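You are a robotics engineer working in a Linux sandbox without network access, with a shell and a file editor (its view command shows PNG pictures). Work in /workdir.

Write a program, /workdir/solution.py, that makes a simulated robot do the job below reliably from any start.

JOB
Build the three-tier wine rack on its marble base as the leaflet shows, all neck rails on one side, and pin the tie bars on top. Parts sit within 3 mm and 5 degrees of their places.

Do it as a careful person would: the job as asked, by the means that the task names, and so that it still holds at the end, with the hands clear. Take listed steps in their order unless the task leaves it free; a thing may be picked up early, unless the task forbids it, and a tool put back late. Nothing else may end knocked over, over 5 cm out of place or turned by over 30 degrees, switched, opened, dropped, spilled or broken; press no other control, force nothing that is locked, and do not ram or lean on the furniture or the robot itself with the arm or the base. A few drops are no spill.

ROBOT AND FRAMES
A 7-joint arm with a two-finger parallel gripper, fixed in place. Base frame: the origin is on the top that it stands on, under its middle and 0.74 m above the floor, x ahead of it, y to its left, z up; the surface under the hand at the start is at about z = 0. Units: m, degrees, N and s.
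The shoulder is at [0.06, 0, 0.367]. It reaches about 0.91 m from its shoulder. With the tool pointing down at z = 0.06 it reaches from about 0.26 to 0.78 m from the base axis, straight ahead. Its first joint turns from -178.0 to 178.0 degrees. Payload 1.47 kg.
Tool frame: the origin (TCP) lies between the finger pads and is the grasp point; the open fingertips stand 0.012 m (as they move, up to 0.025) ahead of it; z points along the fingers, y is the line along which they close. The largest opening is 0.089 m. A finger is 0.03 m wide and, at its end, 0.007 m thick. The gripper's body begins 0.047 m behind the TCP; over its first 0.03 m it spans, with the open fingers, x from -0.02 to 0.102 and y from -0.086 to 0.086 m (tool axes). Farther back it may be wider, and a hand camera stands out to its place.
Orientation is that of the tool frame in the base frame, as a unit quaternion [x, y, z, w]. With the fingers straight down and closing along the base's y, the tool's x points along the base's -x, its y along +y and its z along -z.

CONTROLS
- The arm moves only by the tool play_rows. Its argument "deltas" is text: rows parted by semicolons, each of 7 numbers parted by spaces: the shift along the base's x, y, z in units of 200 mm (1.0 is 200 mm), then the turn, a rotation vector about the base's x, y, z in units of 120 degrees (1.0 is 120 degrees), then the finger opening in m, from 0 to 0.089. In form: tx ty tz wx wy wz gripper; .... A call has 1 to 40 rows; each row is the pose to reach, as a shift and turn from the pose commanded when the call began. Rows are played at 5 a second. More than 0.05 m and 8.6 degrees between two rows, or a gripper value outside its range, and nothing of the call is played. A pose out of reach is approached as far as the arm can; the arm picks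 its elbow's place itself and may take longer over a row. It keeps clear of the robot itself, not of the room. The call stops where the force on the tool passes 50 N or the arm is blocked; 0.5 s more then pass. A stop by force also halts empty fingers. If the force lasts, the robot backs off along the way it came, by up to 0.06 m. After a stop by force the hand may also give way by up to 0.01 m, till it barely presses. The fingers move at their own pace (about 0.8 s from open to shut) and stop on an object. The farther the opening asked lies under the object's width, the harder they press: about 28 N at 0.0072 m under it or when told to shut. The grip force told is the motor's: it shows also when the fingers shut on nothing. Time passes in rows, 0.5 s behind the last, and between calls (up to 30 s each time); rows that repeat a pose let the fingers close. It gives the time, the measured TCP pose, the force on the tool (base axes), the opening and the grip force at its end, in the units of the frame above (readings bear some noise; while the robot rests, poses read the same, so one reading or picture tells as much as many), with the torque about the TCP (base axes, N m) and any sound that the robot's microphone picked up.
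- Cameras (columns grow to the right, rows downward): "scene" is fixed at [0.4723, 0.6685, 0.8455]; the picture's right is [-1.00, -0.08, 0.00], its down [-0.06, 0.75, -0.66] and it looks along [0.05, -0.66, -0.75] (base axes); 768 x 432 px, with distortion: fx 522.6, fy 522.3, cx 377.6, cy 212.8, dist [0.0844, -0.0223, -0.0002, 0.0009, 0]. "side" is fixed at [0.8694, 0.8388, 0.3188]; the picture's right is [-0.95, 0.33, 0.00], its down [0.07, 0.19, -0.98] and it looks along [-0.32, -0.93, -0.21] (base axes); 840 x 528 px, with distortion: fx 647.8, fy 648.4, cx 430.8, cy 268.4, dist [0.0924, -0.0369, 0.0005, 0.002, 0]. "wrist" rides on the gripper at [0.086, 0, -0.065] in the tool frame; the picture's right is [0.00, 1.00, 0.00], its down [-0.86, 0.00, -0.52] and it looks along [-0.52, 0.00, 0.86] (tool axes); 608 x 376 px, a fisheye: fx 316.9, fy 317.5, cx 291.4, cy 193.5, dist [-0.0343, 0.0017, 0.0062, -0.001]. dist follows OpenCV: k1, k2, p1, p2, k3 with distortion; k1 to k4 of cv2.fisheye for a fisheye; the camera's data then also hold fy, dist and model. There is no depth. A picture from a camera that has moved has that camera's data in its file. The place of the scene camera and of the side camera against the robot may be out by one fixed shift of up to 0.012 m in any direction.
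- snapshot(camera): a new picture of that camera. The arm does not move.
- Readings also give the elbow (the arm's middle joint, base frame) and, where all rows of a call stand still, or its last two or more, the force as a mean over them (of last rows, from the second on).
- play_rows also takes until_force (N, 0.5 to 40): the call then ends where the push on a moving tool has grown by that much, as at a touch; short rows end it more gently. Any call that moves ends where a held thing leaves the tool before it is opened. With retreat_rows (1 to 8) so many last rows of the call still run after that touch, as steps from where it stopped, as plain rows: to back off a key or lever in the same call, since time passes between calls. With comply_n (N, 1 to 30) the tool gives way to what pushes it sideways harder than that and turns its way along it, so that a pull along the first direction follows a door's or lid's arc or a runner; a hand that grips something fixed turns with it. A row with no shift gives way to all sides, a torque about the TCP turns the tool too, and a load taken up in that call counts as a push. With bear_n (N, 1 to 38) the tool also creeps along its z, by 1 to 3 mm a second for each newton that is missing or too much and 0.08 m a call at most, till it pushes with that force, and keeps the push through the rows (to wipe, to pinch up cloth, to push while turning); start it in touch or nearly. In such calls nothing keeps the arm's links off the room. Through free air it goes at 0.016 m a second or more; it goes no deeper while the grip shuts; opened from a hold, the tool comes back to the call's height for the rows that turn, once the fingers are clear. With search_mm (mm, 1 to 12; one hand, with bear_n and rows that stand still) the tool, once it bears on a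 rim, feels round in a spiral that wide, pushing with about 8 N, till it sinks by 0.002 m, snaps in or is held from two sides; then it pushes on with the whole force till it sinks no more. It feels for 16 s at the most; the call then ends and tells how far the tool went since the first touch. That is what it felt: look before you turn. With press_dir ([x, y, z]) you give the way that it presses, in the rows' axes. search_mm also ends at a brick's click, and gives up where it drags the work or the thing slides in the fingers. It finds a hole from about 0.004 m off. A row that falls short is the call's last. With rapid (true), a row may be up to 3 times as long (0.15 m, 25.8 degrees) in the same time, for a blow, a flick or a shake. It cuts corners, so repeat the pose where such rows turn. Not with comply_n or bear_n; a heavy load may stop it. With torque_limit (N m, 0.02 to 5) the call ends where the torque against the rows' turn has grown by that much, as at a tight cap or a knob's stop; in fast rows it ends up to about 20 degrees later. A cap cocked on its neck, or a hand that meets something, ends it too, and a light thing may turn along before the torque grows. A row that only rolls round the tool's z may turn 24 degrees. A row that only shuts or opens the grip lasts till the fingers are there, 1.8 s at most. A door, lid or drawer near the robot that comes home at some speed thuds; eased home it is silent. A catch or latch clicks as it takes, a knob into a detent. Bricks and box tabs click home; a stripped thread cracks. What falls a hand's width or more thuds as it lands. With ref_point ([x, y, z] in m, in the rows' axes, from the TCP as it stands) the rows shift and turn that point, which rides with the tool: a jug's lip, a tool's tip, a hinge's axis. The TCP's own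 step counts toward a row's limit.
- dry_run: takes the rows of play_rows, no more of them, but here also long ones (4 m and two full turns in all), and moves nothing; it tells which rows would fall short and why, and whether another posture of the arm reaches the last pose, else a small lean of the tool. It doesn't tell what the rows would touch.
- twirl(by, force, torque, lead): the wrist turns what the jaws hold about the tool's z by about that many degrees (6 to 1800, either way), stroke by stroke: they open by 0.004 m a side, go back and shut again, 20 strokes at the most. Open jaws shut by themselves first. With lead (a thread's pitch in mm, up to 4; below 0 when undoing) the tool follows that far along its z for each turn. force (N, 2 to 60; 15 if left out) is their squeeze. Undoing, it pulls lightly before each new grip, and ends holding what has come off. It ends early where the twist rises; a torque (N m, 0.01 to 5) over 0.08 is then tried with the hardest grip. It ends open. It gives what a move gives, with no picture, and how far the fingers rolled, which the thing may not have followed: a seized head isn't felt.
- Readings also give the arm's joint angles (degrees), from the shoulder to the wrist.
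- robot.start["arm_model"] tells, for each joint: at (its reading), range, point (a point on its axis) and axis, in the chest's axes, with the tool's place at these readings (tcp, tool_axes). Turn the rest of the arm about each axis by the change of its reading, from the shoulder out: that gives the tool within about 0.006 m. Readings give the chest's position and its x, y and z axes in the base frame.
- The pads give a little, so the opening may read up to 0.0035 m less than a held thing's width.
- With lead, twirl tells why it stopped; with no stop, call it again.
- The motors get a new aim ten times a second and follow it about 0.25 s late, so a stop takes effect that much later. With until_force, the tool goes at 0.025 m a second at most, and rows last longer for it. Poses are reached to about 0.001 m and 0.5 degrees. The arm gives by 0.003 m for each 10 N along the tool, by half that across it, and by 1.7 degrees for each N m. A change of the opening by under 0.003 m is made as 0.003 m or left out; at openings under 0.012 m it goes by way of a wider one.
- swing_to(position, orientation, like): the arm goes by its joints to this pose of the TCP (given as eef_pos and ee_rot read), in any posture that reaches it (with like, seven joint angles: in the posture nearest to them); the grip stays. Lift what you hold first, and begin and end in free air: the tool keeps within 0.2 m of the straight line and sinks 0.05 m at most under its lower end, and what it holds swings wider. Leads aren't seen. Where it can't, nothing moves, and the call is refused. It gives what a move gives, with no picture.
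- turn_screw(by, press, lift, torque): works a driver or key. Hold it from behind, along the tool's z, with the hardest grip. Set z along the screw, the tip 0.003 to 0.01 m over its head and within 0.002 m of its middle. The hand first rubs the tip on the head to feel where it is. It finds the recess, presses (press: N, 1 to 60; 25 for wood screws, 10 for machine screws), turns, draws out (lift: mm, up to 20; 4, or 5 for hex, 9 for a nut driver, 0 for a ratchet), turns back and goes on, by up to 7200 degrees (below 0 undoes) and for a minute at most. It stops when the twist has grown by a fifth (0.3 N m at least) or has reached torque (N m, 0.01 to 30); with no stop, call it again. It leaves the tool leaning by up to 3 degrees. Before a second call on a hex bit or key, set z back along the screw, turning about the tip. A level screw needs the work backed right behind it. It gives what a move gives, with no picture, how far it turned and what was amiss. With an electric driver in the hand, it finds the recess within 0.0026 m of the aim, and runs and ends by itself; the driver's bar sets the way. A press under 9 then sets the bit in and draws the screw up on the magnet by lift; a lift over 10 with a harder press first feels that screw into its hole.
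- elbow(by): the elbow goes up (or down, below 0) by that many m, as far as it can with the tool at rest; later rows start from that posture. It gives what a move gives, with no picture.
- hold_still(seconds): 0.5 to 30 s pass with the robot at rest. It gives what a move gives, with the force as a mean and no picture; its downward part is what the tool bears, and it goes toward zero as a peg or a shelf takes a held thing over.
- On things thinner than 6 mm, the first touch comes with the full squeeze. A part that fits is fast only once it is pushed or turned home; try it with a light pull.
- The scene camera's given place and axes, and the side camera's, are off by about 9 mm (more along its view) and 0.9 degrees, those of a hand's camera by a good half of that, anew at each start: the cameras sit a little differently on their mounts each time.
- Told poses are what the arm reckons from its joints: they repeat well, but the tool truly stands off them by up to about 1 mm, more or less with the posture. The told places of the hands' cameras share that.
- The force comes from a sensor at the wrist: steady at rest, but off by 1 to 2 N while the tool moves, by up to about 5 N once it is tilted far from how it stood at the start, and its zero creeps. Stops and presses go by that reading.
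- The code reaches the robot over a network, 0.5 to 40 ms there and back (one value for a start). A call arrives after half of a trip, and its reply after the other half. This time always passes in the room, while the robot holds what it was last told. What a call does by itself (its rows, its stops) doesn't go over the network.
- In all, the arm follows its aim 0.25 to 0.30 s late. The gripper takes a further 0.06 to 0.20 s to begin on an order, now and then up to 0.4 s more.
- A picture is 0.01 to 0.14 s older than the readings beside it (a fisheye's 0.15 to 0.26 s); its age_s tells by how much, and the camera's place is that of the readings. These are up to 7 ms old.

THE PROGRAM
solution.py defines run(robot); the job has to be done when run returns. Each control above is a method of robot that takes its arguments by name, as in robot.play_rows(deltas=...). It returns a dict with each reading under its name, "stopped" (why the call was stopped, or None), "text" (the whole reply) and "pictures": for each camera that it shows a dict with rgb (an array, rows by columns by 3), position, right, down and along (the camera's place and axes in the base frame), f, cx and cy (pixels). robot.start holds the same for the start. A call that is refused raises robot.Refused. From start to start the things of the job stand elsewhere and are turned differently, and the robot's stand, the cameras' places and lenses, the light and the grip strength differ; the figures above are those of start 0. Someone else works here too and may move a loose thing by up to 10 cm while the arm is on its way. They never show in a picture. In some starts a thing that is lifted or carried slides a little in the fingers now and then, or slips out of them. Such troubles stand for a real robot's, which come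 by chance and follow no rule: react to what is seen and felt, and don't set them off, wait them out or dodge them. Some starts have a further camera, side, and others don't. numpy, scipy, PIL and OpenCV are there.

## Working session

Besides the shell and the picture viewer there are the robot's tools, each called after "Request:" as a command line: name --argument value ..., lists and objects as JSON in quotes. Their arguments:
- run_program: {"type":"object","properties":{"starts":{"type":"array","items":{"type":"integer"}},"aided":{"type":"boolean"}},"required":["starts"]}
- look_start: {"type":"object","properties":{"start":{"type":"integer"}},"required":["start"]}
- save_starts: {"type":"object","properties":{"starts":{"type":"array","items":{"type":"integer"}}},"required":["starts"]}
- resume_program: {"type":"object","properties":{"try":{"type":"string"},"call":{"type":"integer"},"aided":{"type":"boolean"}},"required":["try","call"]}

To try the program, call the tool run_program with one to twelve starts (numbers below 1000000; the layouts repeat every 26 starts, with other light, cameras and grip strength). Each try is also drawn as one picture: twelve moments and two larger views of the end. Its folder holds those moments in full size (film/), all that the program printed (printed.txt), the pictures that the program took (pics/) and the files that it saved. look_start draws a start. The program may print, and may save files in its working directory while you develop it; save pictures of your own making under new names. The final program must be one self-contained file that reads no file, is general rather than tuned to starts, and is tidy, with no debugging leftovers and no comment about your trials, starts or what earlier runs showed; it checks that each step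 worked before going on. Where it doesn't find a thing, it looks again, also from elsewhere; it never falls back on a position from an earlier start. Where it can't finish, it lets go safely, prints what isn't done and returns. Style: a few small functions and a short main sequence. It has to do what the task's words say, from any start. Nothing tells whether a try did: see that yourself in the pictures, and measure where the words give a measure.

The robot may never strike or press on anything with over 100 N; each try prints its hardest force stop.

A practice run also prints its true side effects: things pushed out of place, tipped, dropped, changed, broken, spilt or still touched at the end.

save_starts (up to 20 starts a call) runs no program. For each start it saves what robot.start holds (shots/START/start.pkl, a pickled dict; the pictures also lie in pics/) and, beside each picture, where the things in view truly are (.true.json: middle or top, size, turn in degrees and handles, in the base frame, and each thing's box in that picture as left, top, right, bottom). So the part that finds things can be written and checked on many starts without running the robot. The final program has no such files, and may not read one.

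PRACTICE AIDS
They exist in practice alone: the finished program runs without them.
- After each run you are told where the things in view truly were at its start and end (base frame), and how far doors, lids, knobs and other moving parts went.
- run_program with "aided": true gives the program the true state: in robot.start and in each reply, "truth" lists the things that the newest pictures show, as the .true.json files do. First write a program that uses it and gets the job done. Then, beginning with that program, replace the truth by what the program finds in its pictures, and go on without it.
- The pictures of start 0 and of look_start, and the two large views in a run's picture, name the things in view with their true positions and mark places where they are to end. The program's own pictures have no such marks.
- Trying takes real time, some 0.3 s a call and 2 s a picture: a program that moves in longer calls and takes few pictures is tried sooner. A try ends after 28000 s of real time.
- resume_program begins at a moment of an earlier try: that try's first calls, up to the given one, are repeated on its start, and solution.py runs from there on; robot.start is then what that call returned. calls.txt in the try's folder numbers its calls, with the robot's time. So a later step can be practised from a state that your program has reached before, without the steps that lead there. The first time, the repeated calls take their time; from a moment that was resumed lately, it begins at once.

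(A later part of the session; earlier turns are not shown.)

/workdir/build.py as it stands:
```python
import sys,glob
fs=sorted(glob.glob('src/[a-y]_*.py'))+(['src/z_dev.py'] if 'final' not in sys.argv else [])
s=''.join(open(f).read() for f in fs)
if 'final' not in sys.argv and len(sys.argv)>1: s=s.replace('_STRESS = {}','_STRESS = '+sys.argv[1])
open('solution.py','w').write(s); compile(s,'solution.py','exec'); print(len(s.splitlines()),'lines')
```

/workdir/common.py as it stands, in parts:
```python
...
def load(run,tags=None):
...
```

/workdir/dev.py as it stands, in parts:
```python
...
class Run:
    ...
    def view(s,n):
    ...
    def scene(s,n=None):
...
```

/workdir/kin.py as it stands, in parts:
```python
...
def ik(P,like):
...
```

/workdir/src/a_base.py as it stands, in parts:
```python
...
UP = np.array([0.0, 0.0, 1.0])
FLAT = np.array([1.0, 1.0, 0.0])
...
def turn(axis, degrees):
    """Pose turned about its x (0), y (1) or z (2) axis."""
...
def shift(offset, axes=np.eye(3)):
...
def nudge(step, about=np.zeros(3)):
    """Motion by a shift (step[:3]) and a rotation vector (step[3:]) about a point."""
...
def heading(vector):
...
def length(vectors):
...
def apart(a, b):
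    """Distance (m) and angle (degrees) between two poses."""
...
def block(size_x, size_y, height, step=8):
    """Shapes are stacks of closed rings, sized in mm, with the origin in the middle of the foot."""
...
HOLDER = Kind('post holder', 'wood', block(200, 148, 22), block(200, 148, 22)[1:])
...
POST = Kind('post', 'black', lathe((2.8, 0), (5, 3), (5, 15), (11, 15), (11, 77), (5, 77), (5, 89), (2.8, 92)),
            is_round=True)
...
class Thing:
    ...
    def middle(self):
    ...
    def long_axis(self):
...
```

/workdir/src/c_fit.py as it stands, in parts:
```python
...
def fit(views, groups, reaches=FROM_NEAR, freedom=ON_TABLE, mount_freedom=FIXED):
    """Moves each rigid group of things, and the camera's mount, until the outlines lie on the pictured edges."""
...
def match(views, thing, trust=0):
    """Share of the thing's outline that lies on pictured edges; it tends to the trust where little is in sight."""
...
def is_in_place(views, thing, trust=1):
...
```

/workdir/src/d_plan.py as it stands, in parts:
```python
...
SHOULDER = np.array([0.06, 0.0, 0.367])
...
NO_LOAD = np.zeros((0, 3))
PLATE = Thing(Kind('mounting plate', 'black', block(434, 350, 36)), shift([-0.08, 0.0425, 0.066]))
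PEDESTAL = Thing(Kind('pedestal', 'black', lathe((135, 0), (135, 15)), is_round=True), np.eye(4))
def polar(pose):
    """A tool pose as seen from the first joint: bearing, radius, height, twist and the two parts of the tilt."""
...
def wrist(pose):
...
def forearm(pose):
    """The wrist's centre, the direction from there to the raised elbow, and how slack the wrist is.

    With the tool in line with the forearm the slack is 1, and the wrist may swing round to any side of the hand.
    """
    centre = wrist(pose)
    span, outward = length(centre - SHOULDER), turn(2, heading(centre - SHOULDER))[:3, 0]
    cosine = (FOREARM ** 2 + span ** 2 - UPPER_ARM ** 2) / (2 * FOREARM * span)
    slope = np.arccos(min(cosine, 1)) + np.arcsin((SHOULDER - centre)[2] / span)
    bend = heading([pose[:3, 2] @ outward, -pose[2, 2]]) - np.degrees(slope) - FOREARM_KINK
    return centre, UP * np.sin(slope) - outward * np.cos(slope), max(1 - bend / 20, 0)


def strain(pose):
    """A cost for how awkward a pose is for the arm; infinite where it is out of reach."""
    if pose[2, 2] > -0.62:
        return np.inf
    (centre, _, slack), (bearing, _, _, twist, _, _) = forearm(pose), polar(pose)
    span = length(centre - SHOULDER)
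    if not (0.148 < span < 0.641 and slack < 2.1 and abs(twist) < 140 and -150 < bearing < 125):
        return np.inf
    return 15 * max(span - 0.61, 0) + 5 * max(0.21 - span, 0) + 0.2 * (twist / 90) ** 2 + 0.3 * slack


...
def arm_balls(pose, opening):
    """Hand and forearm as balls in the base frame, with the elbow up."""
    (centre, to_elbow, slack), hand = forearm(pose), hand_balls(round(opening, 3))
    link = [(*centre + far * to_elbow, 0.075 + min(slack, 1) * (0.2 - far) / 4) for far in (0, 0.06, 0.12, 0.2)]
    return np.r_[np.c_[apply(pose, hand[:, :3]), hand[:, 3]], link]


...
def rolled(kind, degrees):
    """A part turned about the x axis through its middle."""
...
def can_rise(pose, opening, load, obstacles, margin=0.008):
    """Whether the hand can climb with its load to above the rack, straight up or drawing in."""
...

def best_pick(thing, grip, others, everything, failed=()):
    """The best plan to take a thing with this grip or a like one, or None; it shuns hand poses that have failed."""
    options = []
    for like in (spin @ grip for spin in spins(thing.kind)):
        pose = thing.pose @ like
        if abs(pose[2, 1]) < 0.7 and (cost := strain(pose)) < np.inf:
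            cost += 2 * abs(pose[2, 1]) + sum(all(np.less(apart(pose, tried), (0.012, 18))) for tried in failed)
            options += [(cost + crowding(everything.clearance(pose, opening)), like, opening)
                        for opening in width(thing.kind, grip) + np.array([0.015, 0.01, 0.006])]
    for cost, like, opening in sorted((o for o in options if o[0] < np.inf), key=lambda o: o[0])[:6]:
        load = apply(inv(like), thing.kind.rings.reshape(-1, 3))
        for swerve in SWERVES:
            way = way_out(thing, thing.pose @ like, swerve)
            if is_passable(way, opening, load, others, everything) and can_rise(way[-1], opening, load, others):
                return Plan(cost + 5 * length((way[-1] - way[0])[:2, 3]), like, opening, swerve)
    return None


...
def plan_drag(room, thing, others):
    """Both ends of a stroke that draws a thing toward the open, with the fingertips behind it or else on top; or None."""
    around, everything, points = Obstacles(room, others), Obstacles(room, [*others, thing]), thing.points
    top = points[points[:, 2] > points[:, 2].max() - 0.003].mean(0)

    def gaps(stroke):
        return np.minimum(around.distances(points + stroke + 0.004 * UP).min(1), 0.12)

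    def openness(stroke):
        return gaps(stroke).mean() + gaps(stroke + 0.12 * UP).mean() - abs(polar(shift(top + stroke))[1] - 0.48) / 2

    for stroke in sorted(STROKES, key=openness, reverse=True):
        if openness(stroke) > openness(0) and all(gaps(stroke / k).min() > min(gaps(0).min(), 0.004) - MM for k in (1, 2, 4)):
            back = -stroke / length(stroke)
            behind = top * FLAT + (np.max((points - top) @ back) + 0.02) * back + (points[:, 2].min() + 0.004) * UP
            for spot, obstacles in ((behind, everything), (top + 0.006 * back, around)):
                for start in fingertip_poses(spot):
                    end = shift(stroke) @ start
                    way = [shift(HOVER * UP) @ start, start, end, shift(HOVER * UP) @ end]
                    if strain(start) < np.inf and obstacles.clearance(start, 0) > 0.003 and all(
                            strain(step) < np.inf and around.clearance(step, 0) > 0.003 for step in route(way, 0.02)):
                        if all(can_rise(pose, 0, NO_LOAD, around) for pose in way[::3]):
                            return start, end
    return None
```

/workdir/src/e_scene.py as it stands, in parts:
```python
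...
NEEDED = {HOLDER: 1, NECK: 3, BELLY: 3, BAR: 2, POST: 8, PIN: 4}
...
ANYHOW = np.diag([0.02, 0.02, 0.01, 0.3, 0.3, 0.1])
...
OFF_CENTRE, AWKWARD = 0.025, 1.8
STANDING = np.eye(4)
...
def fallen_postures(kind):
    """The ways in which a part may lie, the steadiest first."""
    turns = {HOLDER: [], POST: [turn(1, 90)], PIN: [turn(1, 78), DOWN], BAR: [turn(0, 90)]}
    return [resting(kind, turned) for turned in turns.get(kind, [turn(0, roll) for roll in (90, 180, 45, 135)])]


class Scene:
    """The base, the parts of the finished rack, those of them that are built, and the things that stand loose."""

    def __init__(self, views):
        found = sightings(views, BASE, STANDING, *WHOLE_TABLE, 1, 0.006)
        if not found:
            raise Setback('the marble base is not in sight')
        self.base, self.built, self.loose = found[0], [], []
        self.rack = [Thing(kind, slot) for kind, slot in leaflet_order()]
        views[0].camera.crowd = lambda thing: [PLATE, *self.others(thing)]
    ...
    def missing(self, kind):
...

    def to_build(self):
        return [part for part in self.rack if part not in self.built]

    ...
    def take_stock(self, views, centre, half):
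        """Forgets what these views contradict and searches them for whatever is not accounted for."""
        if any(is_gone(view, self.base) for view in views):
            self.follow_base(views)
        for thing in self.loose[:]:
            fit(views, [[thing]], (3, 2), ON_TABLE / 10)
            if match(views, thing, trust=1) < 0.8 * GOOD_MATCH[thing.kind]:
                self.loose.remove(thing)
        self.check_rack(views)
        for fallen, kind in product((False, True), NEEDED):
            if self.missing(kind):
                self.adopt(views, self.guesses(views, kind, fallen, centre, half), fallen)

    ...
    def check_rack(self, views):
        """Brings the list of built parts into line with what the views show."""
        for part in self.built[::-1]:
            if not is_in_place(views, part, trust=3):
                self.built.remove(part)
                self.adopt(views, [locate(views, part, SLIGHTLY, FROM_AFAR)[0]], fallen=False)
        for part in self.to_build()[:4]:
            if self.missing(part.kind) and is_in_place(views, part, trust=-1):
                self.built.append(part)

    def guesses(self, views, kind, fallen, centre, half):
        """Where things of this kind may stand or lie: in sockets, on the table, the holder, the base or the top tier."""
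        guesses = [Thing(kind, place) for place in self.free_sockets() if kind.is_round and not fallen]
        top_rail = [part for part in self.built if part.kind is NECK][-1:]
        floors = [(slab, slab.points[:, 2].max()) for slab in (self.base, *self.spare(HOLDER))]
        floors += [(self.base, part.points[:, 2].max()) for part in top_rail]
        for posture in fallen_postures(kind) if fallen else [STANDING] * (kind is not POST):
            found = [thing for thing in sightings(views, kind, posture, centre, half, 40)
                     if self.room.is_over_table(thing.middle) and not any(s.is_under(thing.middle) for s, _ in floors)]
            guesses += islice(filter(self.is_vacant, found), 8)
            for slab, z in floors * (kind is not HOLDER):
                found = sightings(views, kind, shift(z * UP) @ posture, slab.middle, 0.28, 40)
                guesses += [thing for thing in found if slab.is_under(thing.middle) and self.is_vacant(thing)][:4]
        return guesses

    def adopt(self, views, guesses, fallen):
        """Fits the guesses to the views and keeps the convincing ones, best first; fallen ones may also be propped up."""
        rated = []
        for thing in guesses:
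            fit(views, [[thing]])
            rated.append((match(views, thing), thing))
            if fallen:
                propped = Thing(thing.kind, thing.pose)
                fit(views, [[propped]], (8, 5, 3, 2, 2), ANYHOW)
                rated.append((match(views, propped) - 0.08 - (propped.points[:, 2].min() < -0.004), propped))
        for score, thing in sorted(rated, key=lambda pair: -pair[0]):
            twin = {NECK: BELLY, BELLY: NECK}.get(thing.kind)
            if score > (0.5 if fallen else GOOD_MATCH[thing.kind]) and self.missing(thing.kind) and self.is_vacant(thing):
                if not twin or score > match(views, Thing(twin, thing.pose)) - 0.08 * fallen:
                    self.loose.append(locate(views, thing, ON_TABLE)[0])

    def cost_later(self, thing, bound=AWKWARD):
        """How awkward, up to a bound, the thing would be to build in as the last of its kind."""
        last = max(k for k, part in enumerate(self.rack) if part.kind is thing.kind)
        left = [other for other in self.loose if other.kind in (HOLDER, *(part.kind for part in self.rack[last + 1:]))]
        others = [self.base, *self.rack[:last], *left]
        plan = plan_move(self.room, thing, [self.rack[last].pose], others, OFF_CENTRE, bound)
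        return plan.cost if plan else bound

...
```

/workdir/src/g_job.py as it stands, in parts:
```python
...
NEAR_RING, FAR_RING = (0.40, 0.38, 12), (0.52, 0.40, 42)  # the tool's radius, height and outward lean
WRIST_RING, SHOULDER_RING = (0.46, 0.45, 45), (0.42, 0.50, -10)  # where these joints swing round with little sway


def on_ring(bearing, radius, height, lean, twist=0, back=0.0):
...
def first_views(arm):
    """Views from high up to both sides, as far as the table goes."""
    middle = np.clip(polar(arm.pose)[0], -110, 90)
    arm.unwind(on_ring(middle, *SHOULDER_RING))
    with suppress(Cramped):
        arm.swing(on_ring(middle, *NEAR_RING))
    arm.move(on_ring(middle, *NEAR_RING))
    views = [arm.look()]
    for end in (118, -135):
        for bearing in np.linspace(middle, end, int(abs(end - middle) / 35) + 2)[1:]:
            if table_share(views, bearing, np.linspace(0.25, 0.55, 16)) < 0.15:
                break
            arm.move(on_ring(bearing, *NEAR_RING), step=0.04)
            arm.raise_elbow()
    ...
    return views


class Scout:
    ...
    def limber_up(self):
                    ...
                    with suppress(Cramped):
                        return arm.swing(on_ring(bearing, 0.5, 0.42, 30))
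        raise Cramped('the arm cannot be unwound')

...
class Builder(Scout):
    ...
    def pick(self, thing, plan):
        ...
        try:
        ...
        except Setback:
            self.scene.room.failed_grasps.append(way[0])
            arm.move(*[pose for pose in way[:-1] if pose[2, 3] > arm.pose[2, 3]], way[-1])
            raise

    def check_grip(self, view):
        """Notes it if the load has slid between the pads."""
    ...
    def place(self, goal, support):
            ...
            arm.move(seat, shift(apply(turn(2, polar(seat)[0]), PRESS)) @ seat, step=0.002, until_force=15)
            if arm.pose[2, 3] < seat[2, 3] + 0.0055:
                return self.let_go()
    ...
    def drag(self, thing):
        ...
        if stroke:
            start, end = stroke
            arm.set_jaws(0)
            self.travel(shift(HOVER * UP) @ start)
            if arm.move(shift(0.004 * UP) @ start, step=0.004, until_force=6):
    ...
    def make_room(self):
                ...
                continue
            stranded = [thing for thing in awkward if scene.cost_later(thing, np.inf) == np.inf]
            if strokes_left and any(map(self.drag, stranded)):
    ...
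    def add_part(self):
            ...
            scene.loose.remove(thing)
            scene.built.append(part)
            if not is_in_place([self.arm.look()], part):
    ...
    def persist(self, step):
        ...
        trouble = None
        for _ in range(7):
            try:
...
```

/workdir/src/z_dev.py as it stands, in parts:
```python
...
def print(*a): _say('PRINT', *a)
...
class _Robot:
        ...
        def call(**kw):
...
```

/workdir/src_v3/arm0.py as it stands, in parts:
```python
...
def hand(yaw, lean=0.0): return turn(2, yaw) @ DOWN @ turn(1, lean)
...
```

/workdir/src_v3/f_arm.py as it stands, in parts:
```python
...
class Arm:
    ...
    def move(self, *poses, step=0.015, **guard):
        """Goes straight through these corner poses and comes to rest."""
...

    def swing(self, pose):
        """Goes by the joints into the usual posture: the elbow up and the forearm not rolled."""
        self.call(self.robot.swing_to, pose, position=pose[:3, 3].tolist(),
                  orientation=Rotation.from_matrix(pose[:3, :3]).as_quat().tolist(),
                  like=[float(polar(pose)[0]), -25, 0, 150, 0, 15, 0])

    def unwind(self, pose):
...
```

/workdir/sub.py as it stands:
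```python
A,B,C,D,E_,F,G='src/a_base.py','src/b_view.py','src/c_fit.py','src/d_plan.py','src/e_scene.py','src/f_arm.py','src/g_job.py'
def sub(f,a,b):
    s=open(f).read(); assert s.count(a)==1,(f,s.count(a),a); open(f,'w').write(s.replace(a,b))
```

```bash
cd /workdir && cp -r src src_v4 && cat > e.py <<'E'
from sub import *
sub(D,"block(434, 350, 36)","block(440, 356, 36)")
sub(D,'''    """The wrist's centre, the direction from there to the raised elbow, and how slack the wrist is.

    With the tool in line with the forearm the slack is 1, and the wrist may swing round to any side of the hand.
    """
    centre = wrist(pose)
    span, outward = length(centre - SHOULDER), turn(2, heading(centre - SHOULDER))[:3, 0]
''','''    """The wrist's centre, the direction from there to the raised elbow, the wrist's slack and the forearm's roll.

    With the tool in line with the forearm the slack is 1, and the wrist may swing round to any side of the hand.
    """
    centre = wrist(pose)
    span, (outward, sideways) = length(centre - SHOULDER), turn(2, heading(centre - SHOULDER))[:3, :2].T
''')
sub(D,'''    return centre, UP * np.sin(slope) - outward * np.cos(slope), max(1 - bend / 20, 0)
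''','''    roll = heading([max(bend, 0) + 5, np.degrees(pose[:3, 2] @ sideways)])
    return centre, UP * np.sin(slope) - outward * np.cos(slope), max(1 - bend / 20, 0), roll
''')
sub(D,'''    (centre, _, slack), (bearing, _, _, twist, _, _) = forearm(pose), polar(pose)
    span = length(centre - SHOULDER)
''','''    (centre, _, slack, roll), (bearing, _, _, twist, _, _) = forearm(pose), polar(pose)
    span, last_joint = length(centre - SHOULDER), abs(twist + roll + bearing - heading(centre - SHOULDER))
''')
sub(D,'''    return 15 * max(span - 0.61, 0) + 5 * max(0.21 - span, 0) + 0.2 * (twist / 90) ** 2 + 0.3 * slack
''','''    near_limits = np.maximum([15 * (span - 0.61), 5 * (0.21 - span), (last_joint - 145) / 20], 0)
    return near_limits.sum() + 0.2 * (twist / 90) ** 2 + 0.3 * slack
''')
sub(D,"(centre, to_elbow, slack), hand =","(centre, to_elbow, slack, _), hand =")
sub(D,'''def best_pick(thing, grip, others, everything, failed=()):
    """The best plan to take a thing with this grip or a like one, or None; it shuns hand poses that have failed."""
''','''def distrust(pose, failed):
    """A cost for hand poses like ones that have failed; infinite after three failures."""
    count = sum(all(np.less(apart(pose, tried), (0.012, 18))) for tried in failed)
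    return count if count < 3 else np.inf


def best_pick(thing, grip, others, everything, failed=()):
    """The best plan to take a thing with this grip or a like one, or None."""
''')
sub(D,"sum(all(np.less(apart(pose, tried), (0.012, 18))) for tried in failed)\n            options","distrust(pose, failed)\n            options")
sub(D,'''                        if all(can_rise(pose, 0, NO_LOAD, around) for pose in way[::3]):
''','''                        if all(can_rise(pose, 0, NO_LOAD, around) for pose in way[::3]) and not distrust(start, room.failed_grasps):
''')
sub(F,'''    def swing(self, pose):
        """Goes by the joints into the usual posture: the elbow up and the forearm not rolled."""
        self.call(self.robot.swing_to, pose, position=pose[:3, 3].tolist(),
                  orientation=Rotation.from_matrix(pose[:3, :3]).as_quat().tolist(),
                  like=[float(polar(pose)[0]), -25, 0, 150, 0, 15, 0])
''','''    def tool_pose(self, joints):
        model = self.robot.start['arm_model']
        pose = shift(model['tcp'], np.transpose(model['tool_axes']))
        for angle, at, axis, point in reversed(list(zip(joints, model['at'], model['axis'], model['point']))):
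            pose = nudge(np.radians(angle - at) * np.r_[0, 0, 0, axis], np.array(point)) @ pose
        return shift(self.robot.start['chest position']) @ pose

    def swing(self, joints, halvings=3):
        """Goes by the joints to these angles; a way that is refused as a whole is gone in halves."""
        pose = self.tool_pose(joints)
        try:
            self.call(self.robot.swing_to, pose, position=pose[:3, 3].tolist(), like=joints.tolist(),
                      orientation=Rotation.from_matrix(pose[:3, :3]).as_quat().tolist())
        except Cramped:
            if not halvings:
                raise
            self.swing((joints + self.joints) / 2, halvings - 1)
            self.swing(joints, halvings - 1)
''')
sub(G,"arm.swing(on_ring(middle, *NEAR_RING))","arm.swing(np.r_[middle, DRAWN_IN], halvings=0)")
sub(G,"return arm.swing(on_ring(bearing, 0.5, 0.42, 30))","return arm.swing(np.r_[bearing, REACHING_OUT])")
sub(G,'''  # where these joints swing round with little sway
''','''  # where these joints swing round with little sway
DRAWN_IN, REACHING_OUT = (-26, 0, 134, 0, 59, 0), (-17, 0, 130, 0, 36, 0)  # joints 2 to 7, with the elbow up
''')
sub(G,'''            self.scene.room.failed_grasps.append(way[0])
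            arm.move(*[pose for pose in way[:-1] if pose[2, 3] > arm.pose[2, 3]], way[-1])
            raise
''','''            self.scene.room.failed_grasps.append(way[0])
            arm.move(*[pose for pose in way[:-1] if pose[2, 3] > arm.pose[2, 3]], way[-1])
            if not arm.load:
                raise
''')
sub(G,"if arm.pose[2, 3] < seat[2, 3] + 0.0055:","if arm.pose[2, 3] < seat[2, 3] + (0.0055 if support else 0.02):")
sub(G,'''            start, end = stroke
''','''            start, end = stroke
            self.scene.room.failed_grasps.append(start)
''')
sub(G,"scene.cost_later(thing, np.inf) == np.inf","scene.cost_later(thing, np.inf, np.inf) == np.inf")
sub(G,"for _ in range(7):","for _ in range(16):")
sub(E_,"def cost_later(self, thing, bound=AWKWARD):","def cost_later(self, thing, bound=AWKWARD, off_centre=OFF_CENTRE):")
sub(E_,"others, OFF_CENTRE, bound)","others, off_centre, bound)")
sub(E_,'''        for part in self.built[::-1]:
            if not is_in_place(views, part, trust=3):
''','''        for part in self.built[::-1]:
            is_on_top = part.middle[2] > self.built[-1].middle[2] - 0.01
            if is_on_top and not is_in_place(views, part, trust=3):
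''')
sub(E_,'''                self.built.append(part)

''','''                self.add_built(part)

''')
sub(E_,'''    def to_build(self):''','''    def add_built(self, new):
        self.built = [part for part in self.rack if part is new or part in self.built]

    def to_build(self):''')
sub(G,"scene.built.append(part)","scene.add_built(part)")
E
python3 e.py; cat > t23.py <<'E'
from kin import *
print(ik(on_ring(0,*NEAR_RING),[0,-25,0,150,0,15,0]).round())
s=pickle.load(open('/workdir/shots/226/start.pkl','rb')); print([k for k in s], s.get('chest position'))
E
python3 t23.py; cat t20.py
```

```text
[ -0. -24.  -0. 135.  -0.  57.  -0.]
['stopped', 'text', 'clock', 'eef_pos', 'ee_rot', 'contact_force', 'torque', 'opening', 'gripper_force', 'joint angles', 'elbow', 'chest position', 'chest axes', 'pictures', 'arm_model'] [-0.0001, 0.0, 0.3671]
# replay of the first stock-taking
from dev import *
for s in map(int,sys.argv[1:]):
    r=Run(s); sc=r.scene(r.first+25); ref=sc.loose; sc=r.scene(r.first); sc.loose=[]; V=r.views(2,r.first-1); t0=time.time()
    sc.take_stock(V,*WHOLE_TABLE); print(s,[k.name for k in NEEDED if sc.missing(k)],'odd',[(t.kind.name,np.round(t.middle,3).tolist()) for t in sc.loose if min(length(t.middle-o.middle) for o in ref if o.kind is t.kind)>0.005 and t.kind not in(NECK,BELLY) or t.middle[2]>0.06],'pins',[round(float(match(V,t)),2) for t in sc.spare(PIN)],'%ds'%(time.time()-t0),flush=True)
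```

```bash
cd /workdir && sed -i 's/failed_grasps/failed_poses/g' src/[a-g]_*.py dev.py mc2.py && cat > e.py <<'E'
from sub import *
sub(G,"(-26, 0, 134, 0, 59, 0)","(-24, 0, 135, 0, 57, 0)")
sub(E_,'''class Scene:
''','''def propped_up(thing):
    """Copies of a lying thing: as it is, and with either end raised."""
    across, size = np.cross(thing.long_axis, UP), thing.kind.size.max()
    return [Thing(thing.kind, nudge(np.r_[abs(rise) / 2 * UP, rise / size * across], thing.middle) @ thing.pose)
            for rise in (0, 0.03, -0.03)]


class Scene:
''')
sub(E_,'''        for posture in fallen_postures(kind) if fallen else [STANDING] * (kind is not POST):
''','''        for posture in fallen_postures(kind) * fallen + [STANDING] * (kind is not POST):
''')
sub(E_,'''            if fallen:
                propped = Thing(thing.kind, thing.pose)
                fit(views, [[propped]], (8, 5, 3, 2, 2), ANYHOW)
''','''            for propped in propped_up(thing) * fallen:
                fit(views, [[propped]], (12, 8, 5, 3, 2, 2), ANYHOW)
''')
sub(E_,'''            if self.missing(kind):
                self.adopt(''','''            if self.missing(kind) and not (fallen and kind is HOLDER):
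                self.adopt(''')
sub(E_,"turns = {HOLDER: [], POST:","turns = {POST:")
E
python3 e.py; cat > t24.py <<'E'
# replay every 3-view stock-taking that followed a setback
from dev import *
import re
np.set_printoptions(suppress=True)
def desc(V,t): return '%s %s up%.2f tilt%d m%.2f'%(t.kind.name[:5],np.round(t.middle*1000).astype(int).tolist(),t.pose[2,2],np.degrees(np.arcsin(abs(t.long_axis[2])*0.9999)),match(V,t))
for a in sys.argv[1:]:
    s,*only=map(int,a.split(':')); r=Run(s)
    L=[(int(l.split()[0]),l) for l in open(r.dir+'/trace.txt') if ' stock 3 views' in l]
    for n,l in L:
        if only and n not in only: continue
        ns=[k for k in r.pics if k<=n][-3:]; V=[r.view(k) for k in ns]
        nxt=[k for k in r.pics if k>n]; after=r.scene(nxt[0]) if nxt else r.scene(); sc=r.scene(ns[0]); known=sc.loose[:]
        c=np.mean([v.tool[:3,3] for v in V],0)*FLAT; t0=time.time(); sc.take_stock(V,c,0.36)
        old=[t for t in after.loose if all(length(t.middle-o.middle)>0.004 for o in known)]
        print(s,n,'NEW',[desc(V,t) for t in sc.loose if t not in known],'OLD',[(t.kind.name[:5],np.round(t.middle*1000).astype(int).tolist(),round(float(t.pose[2,2]),1)) for t in old],'miss',[k.name for k in NEEDED if sc.missing(k)],'%ds'%(time.time()-t0),flush=True)
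E
(timeout 570 python3 t24.py 266 269 272 285 > o1.txt 2>&1 &); timeout 570 python3 t24.py 271 270 > o2.txt 2>&1; cat o1.txt o2.txt
```

```text
266 60 NEW ['neck  [518, -301, 37] up0.97 tilt7 m0.95'] OLD [] miss [] 10s
266 151 NEW ['neck  [523, -301, 36] up0.98 tilt7 m0.98'] OLD [] miss [] 13s
266 219 NEW ['neck  [281, -313, 11] up0.00 tilt0 m0.71'] OLD [('neck ', [281, -313, 11], 0.0)] miss [] 13s
266 278 NEW [] OLD [] miss [] 0s
266 297 NEW [] OLD [] miss [] 0s
266 313 NEW [] OLD [] miss [] 0s
266 329 NEW [] OLD [] miss [] 0s
266 350 NEW [] OLD [] miss [] 0s
269 53 NEW ['neck  [572, 126, 31] up0.00 tilt0 m0.97'] OLD [('neck ', [572, 126, 31], 0.0)] miss [] 10s
269 70 NEW ['neck  [467, 202, 20] up1.00 tilt0 m0.98'] OLD [('neck ', [467, 202, 20], 1.0)] miss [] 1s
269 89 NEW ['neck  [530, 54, 40] up1.00 tilt0 m0.97'] OLD [('neck ', [530, 54, 40], 1.0)] miss [] 1s
272 179 NEW ['neck  [759, -251, 11] up0.00 tilt0 m0.87'] OLD [('neck ', [759, -251, 11], 0.0)] miss [] 17s
272 269 NEW ['belly [574, -259, 22] up-0.02 tilt5 m0.90', 'pin [494, -285, 9] up0.21 tilt11 m0.83'] OLD [('belly', [574, -259, 22], -0.0), ('pin', [494, -285, 9], 0.2)] miss [] 26s
272 369 NEW ['belly [420, -152, 65] up0.96 tilt1 m0.61'] OLD [('belly', [423, -155, 50], -1.0)] miss [] 17s
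272 465 NEW ['post [317, -257, 20] up0.43 tilt25 m0.92'] OLD [('post', [316, -257, 17], 0.3)] miss [] 2s
272 510 NEW ['post [599, 41, 11] up0.00 tilt0 m0.96'] OLD [('post', [599, 41, 11], 0.0)] miss [] 1s
285 113 NEW ['tie b [418, 349, 17] up0.98 tilt7 m0.89'] OLD [] miss [] 2s
285 348 NEW ['tie b [556, 36, 7] up1.00 tilt0 m0.87'] OLD [] miss [] 1s
285 361 NEW ['tie b [582, -4, 7] up1.00 tilt0 m0.92', 'tie b [409, 340, 11] up0.23 tilt1 m0.72'] OLD [('tie b', [582, -4, 7], 1.0), ('belly', [251, -100, 33], 0.0), ('tie b', [410, 339, 11], 0.2)] miss [] 2s
285 379 NEW [] OLD [] miss ['belly rail'] 11s
285 409 NEW ['tie b [595, -25, 7] up1.00 tilt0 m0.80', 'tie b [412, 340, 12] up0.00 tilt0 m0.53'] OLD [('tie b', [407, 352, 7], 1.0)] miss [] 3s
285 422 NEW ['tie b [605, -42, 7] up1.00 tilt0 m0.79'] OLD [('tie b', [605, -42, 7], 1.0), ('belly', [252, -101, 33], 0.0)] miss [] 2s
285 438 NEW [] OLD [] miss ['belly rail'] 11s
285 477 NEW ['tie b [605, 262, 12] up0.00 tilt0 m0.94', 'tie b [418, 349, 18] up0.98 tilt7 m0.88'] OLD [('tie b', [605, 262, 12], 0.0)] miss [] 3s
285 508 NEW ['tie b [595, 292, 7] up1.00 tilt0 m0.98', 'tie b [417, 349, 17] up0.24 tilt6 m0.90'] OLD [('tie b', [595, 292, 7], 1.0)] miss [] 3s
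285 551 NEW ['tie b [418, 350, 17] up0.98 tilt6 m0.95'] OLD [] miss [] 2s
271 206 NEW ['belly [387, -334, 28] up-1.00 tilt4 m0.95', 'pin [269, -342, 8] up0.28 tilt16 m0.88'] OLD [('belly', [387, -334, 28], -1.0), ('pin', [269, -342, 9], 0.2)] miss [] 20s
271 221 NEW ['tie b [549, -265, 7] up1.00 tilt0 m0.98', 'belly [449, -313, 11] up0.00 tilt0 m0.65'] OLD [('tie b', [549, -265, 7], 1.0), ('belly', [449, -313, 11], 0.0)] miss [] 14s
271 238 NEW ['belly [450, -310, 11] up0.00 tilt0 m0.89'] OLD [('belly', [450, -310, 11], 0.0)] miss [] 16s
271 331 NEW ['belly [718, -349, 20] up1.00 tilt0 m0.98'] OLD [('belly', [718, -349, 20], 1.0)] miss [] 1s
271 442 NEW ['neck  [474, -133, 31] up0.00 tilt0 m0.87'] OLD [('neck ', [474, -133, 31], 0.0), ('post', [507, -176, 193], 1.0)] miss [] 17s
271 552 NEW ['neck  [676, -129, 11] up0.08 tilt0 m0.90'] OLD [('neck ', [676, -129, 11], 0.1)] miss [] 14s
271 599 NEW ['neck  [535, 81, 11] up0.00 tilt0 m0.60'] OLD [('neck ', [535, 81, 11], 0.0)] miss [] 12s
271 616 NEW ['neck  [603, -68, 33] up0.03 tilt9 m0.73'] OLD [('neck ', [603, -69, 25], 0.0)] miss [] 16s
271 635 NEW ['neck  [603, -66, 32] up-0.11 tilt9 m0.83'] OLD [('neck ', [633, 193, 11], 0.0)] miss [] 13s
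271 647 NEW ['neck  [595, -71, 35] up-0.78 tilt4 m0.74'] OLD [('neck ', [596, -97, 14], -0.0)] miss [] 10s
270 77 NEW ['belly [830, -211, 20] up1.00 tilt0 m0.99'] OLD [('belly', [830, -211, 20], 1.0)] miss [] 1s
270 95 NEW ['belly [850, -241, 20] up1.00 tilt0 m0.98'] OLD [('belly', [850, -241, 20], 1.0)] miss [] 1s
270 111 NEW ['belly [831, -211, 20] up1.00 tilt0 m0.99'] OLD [('belly', [831, -211, 20], 1.0)] miss [] 1s
270 125 NEW ['belly [830, -210, 20] up1.00 tilt0 m0.99', 'belly [851, -242, 20] up1.00 tilt0 m0.98'] OLD [('belly', [851, -242, 20], 1.0)] miss [] 1s
270 267 NEW ['post [505, -441, 11] up0.00 tilt0 m0.92'] OLD [('post', [505, -441, 11], 0.0)] miss [] 1s
270 316 NEW ['post [338, -132, 11] up0.00 tilt0 m0.95'] OLD [('post', [338, -132, 11], 0.0)] miss [] 1s
270 480 NEW ['pin [530, -469, 9] up0.21 tilt11 m0.83'] OLD [('pin', [530, -469, 9], 0.2)] miss [] 6s
270 518 NEW ['pin [527, -520, 9] up0.21 tilt11 m0.84'] OLD [('pin', [527, -520, 9], 0.2)] miss ['belly rail'] 16s
```

```bash
cd /workdir && python3 build.py "{'most':3,'post':0.1,'pin':0.35,'tie bar':0.3,'neck rail':0.08,'belly rail':0.08,'share':(0.3,0.95)}" && (nohup python3 dry.py 234 209 236 237 212 213 240 215 216 217 218 219 220 > o1.txt 2>&1 &) ; (nohup python3 dry.py 221 222 223 224 225 226 227 228 229 230 231 232 233 > o2.txt 2>&1 &) ; sleep 100; cat o1.txt o2.txt
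```

```text
1561 lines
234 0 ti1.7 72s
221 13 ti1.6 P(ti@2) be1.5 53s
```

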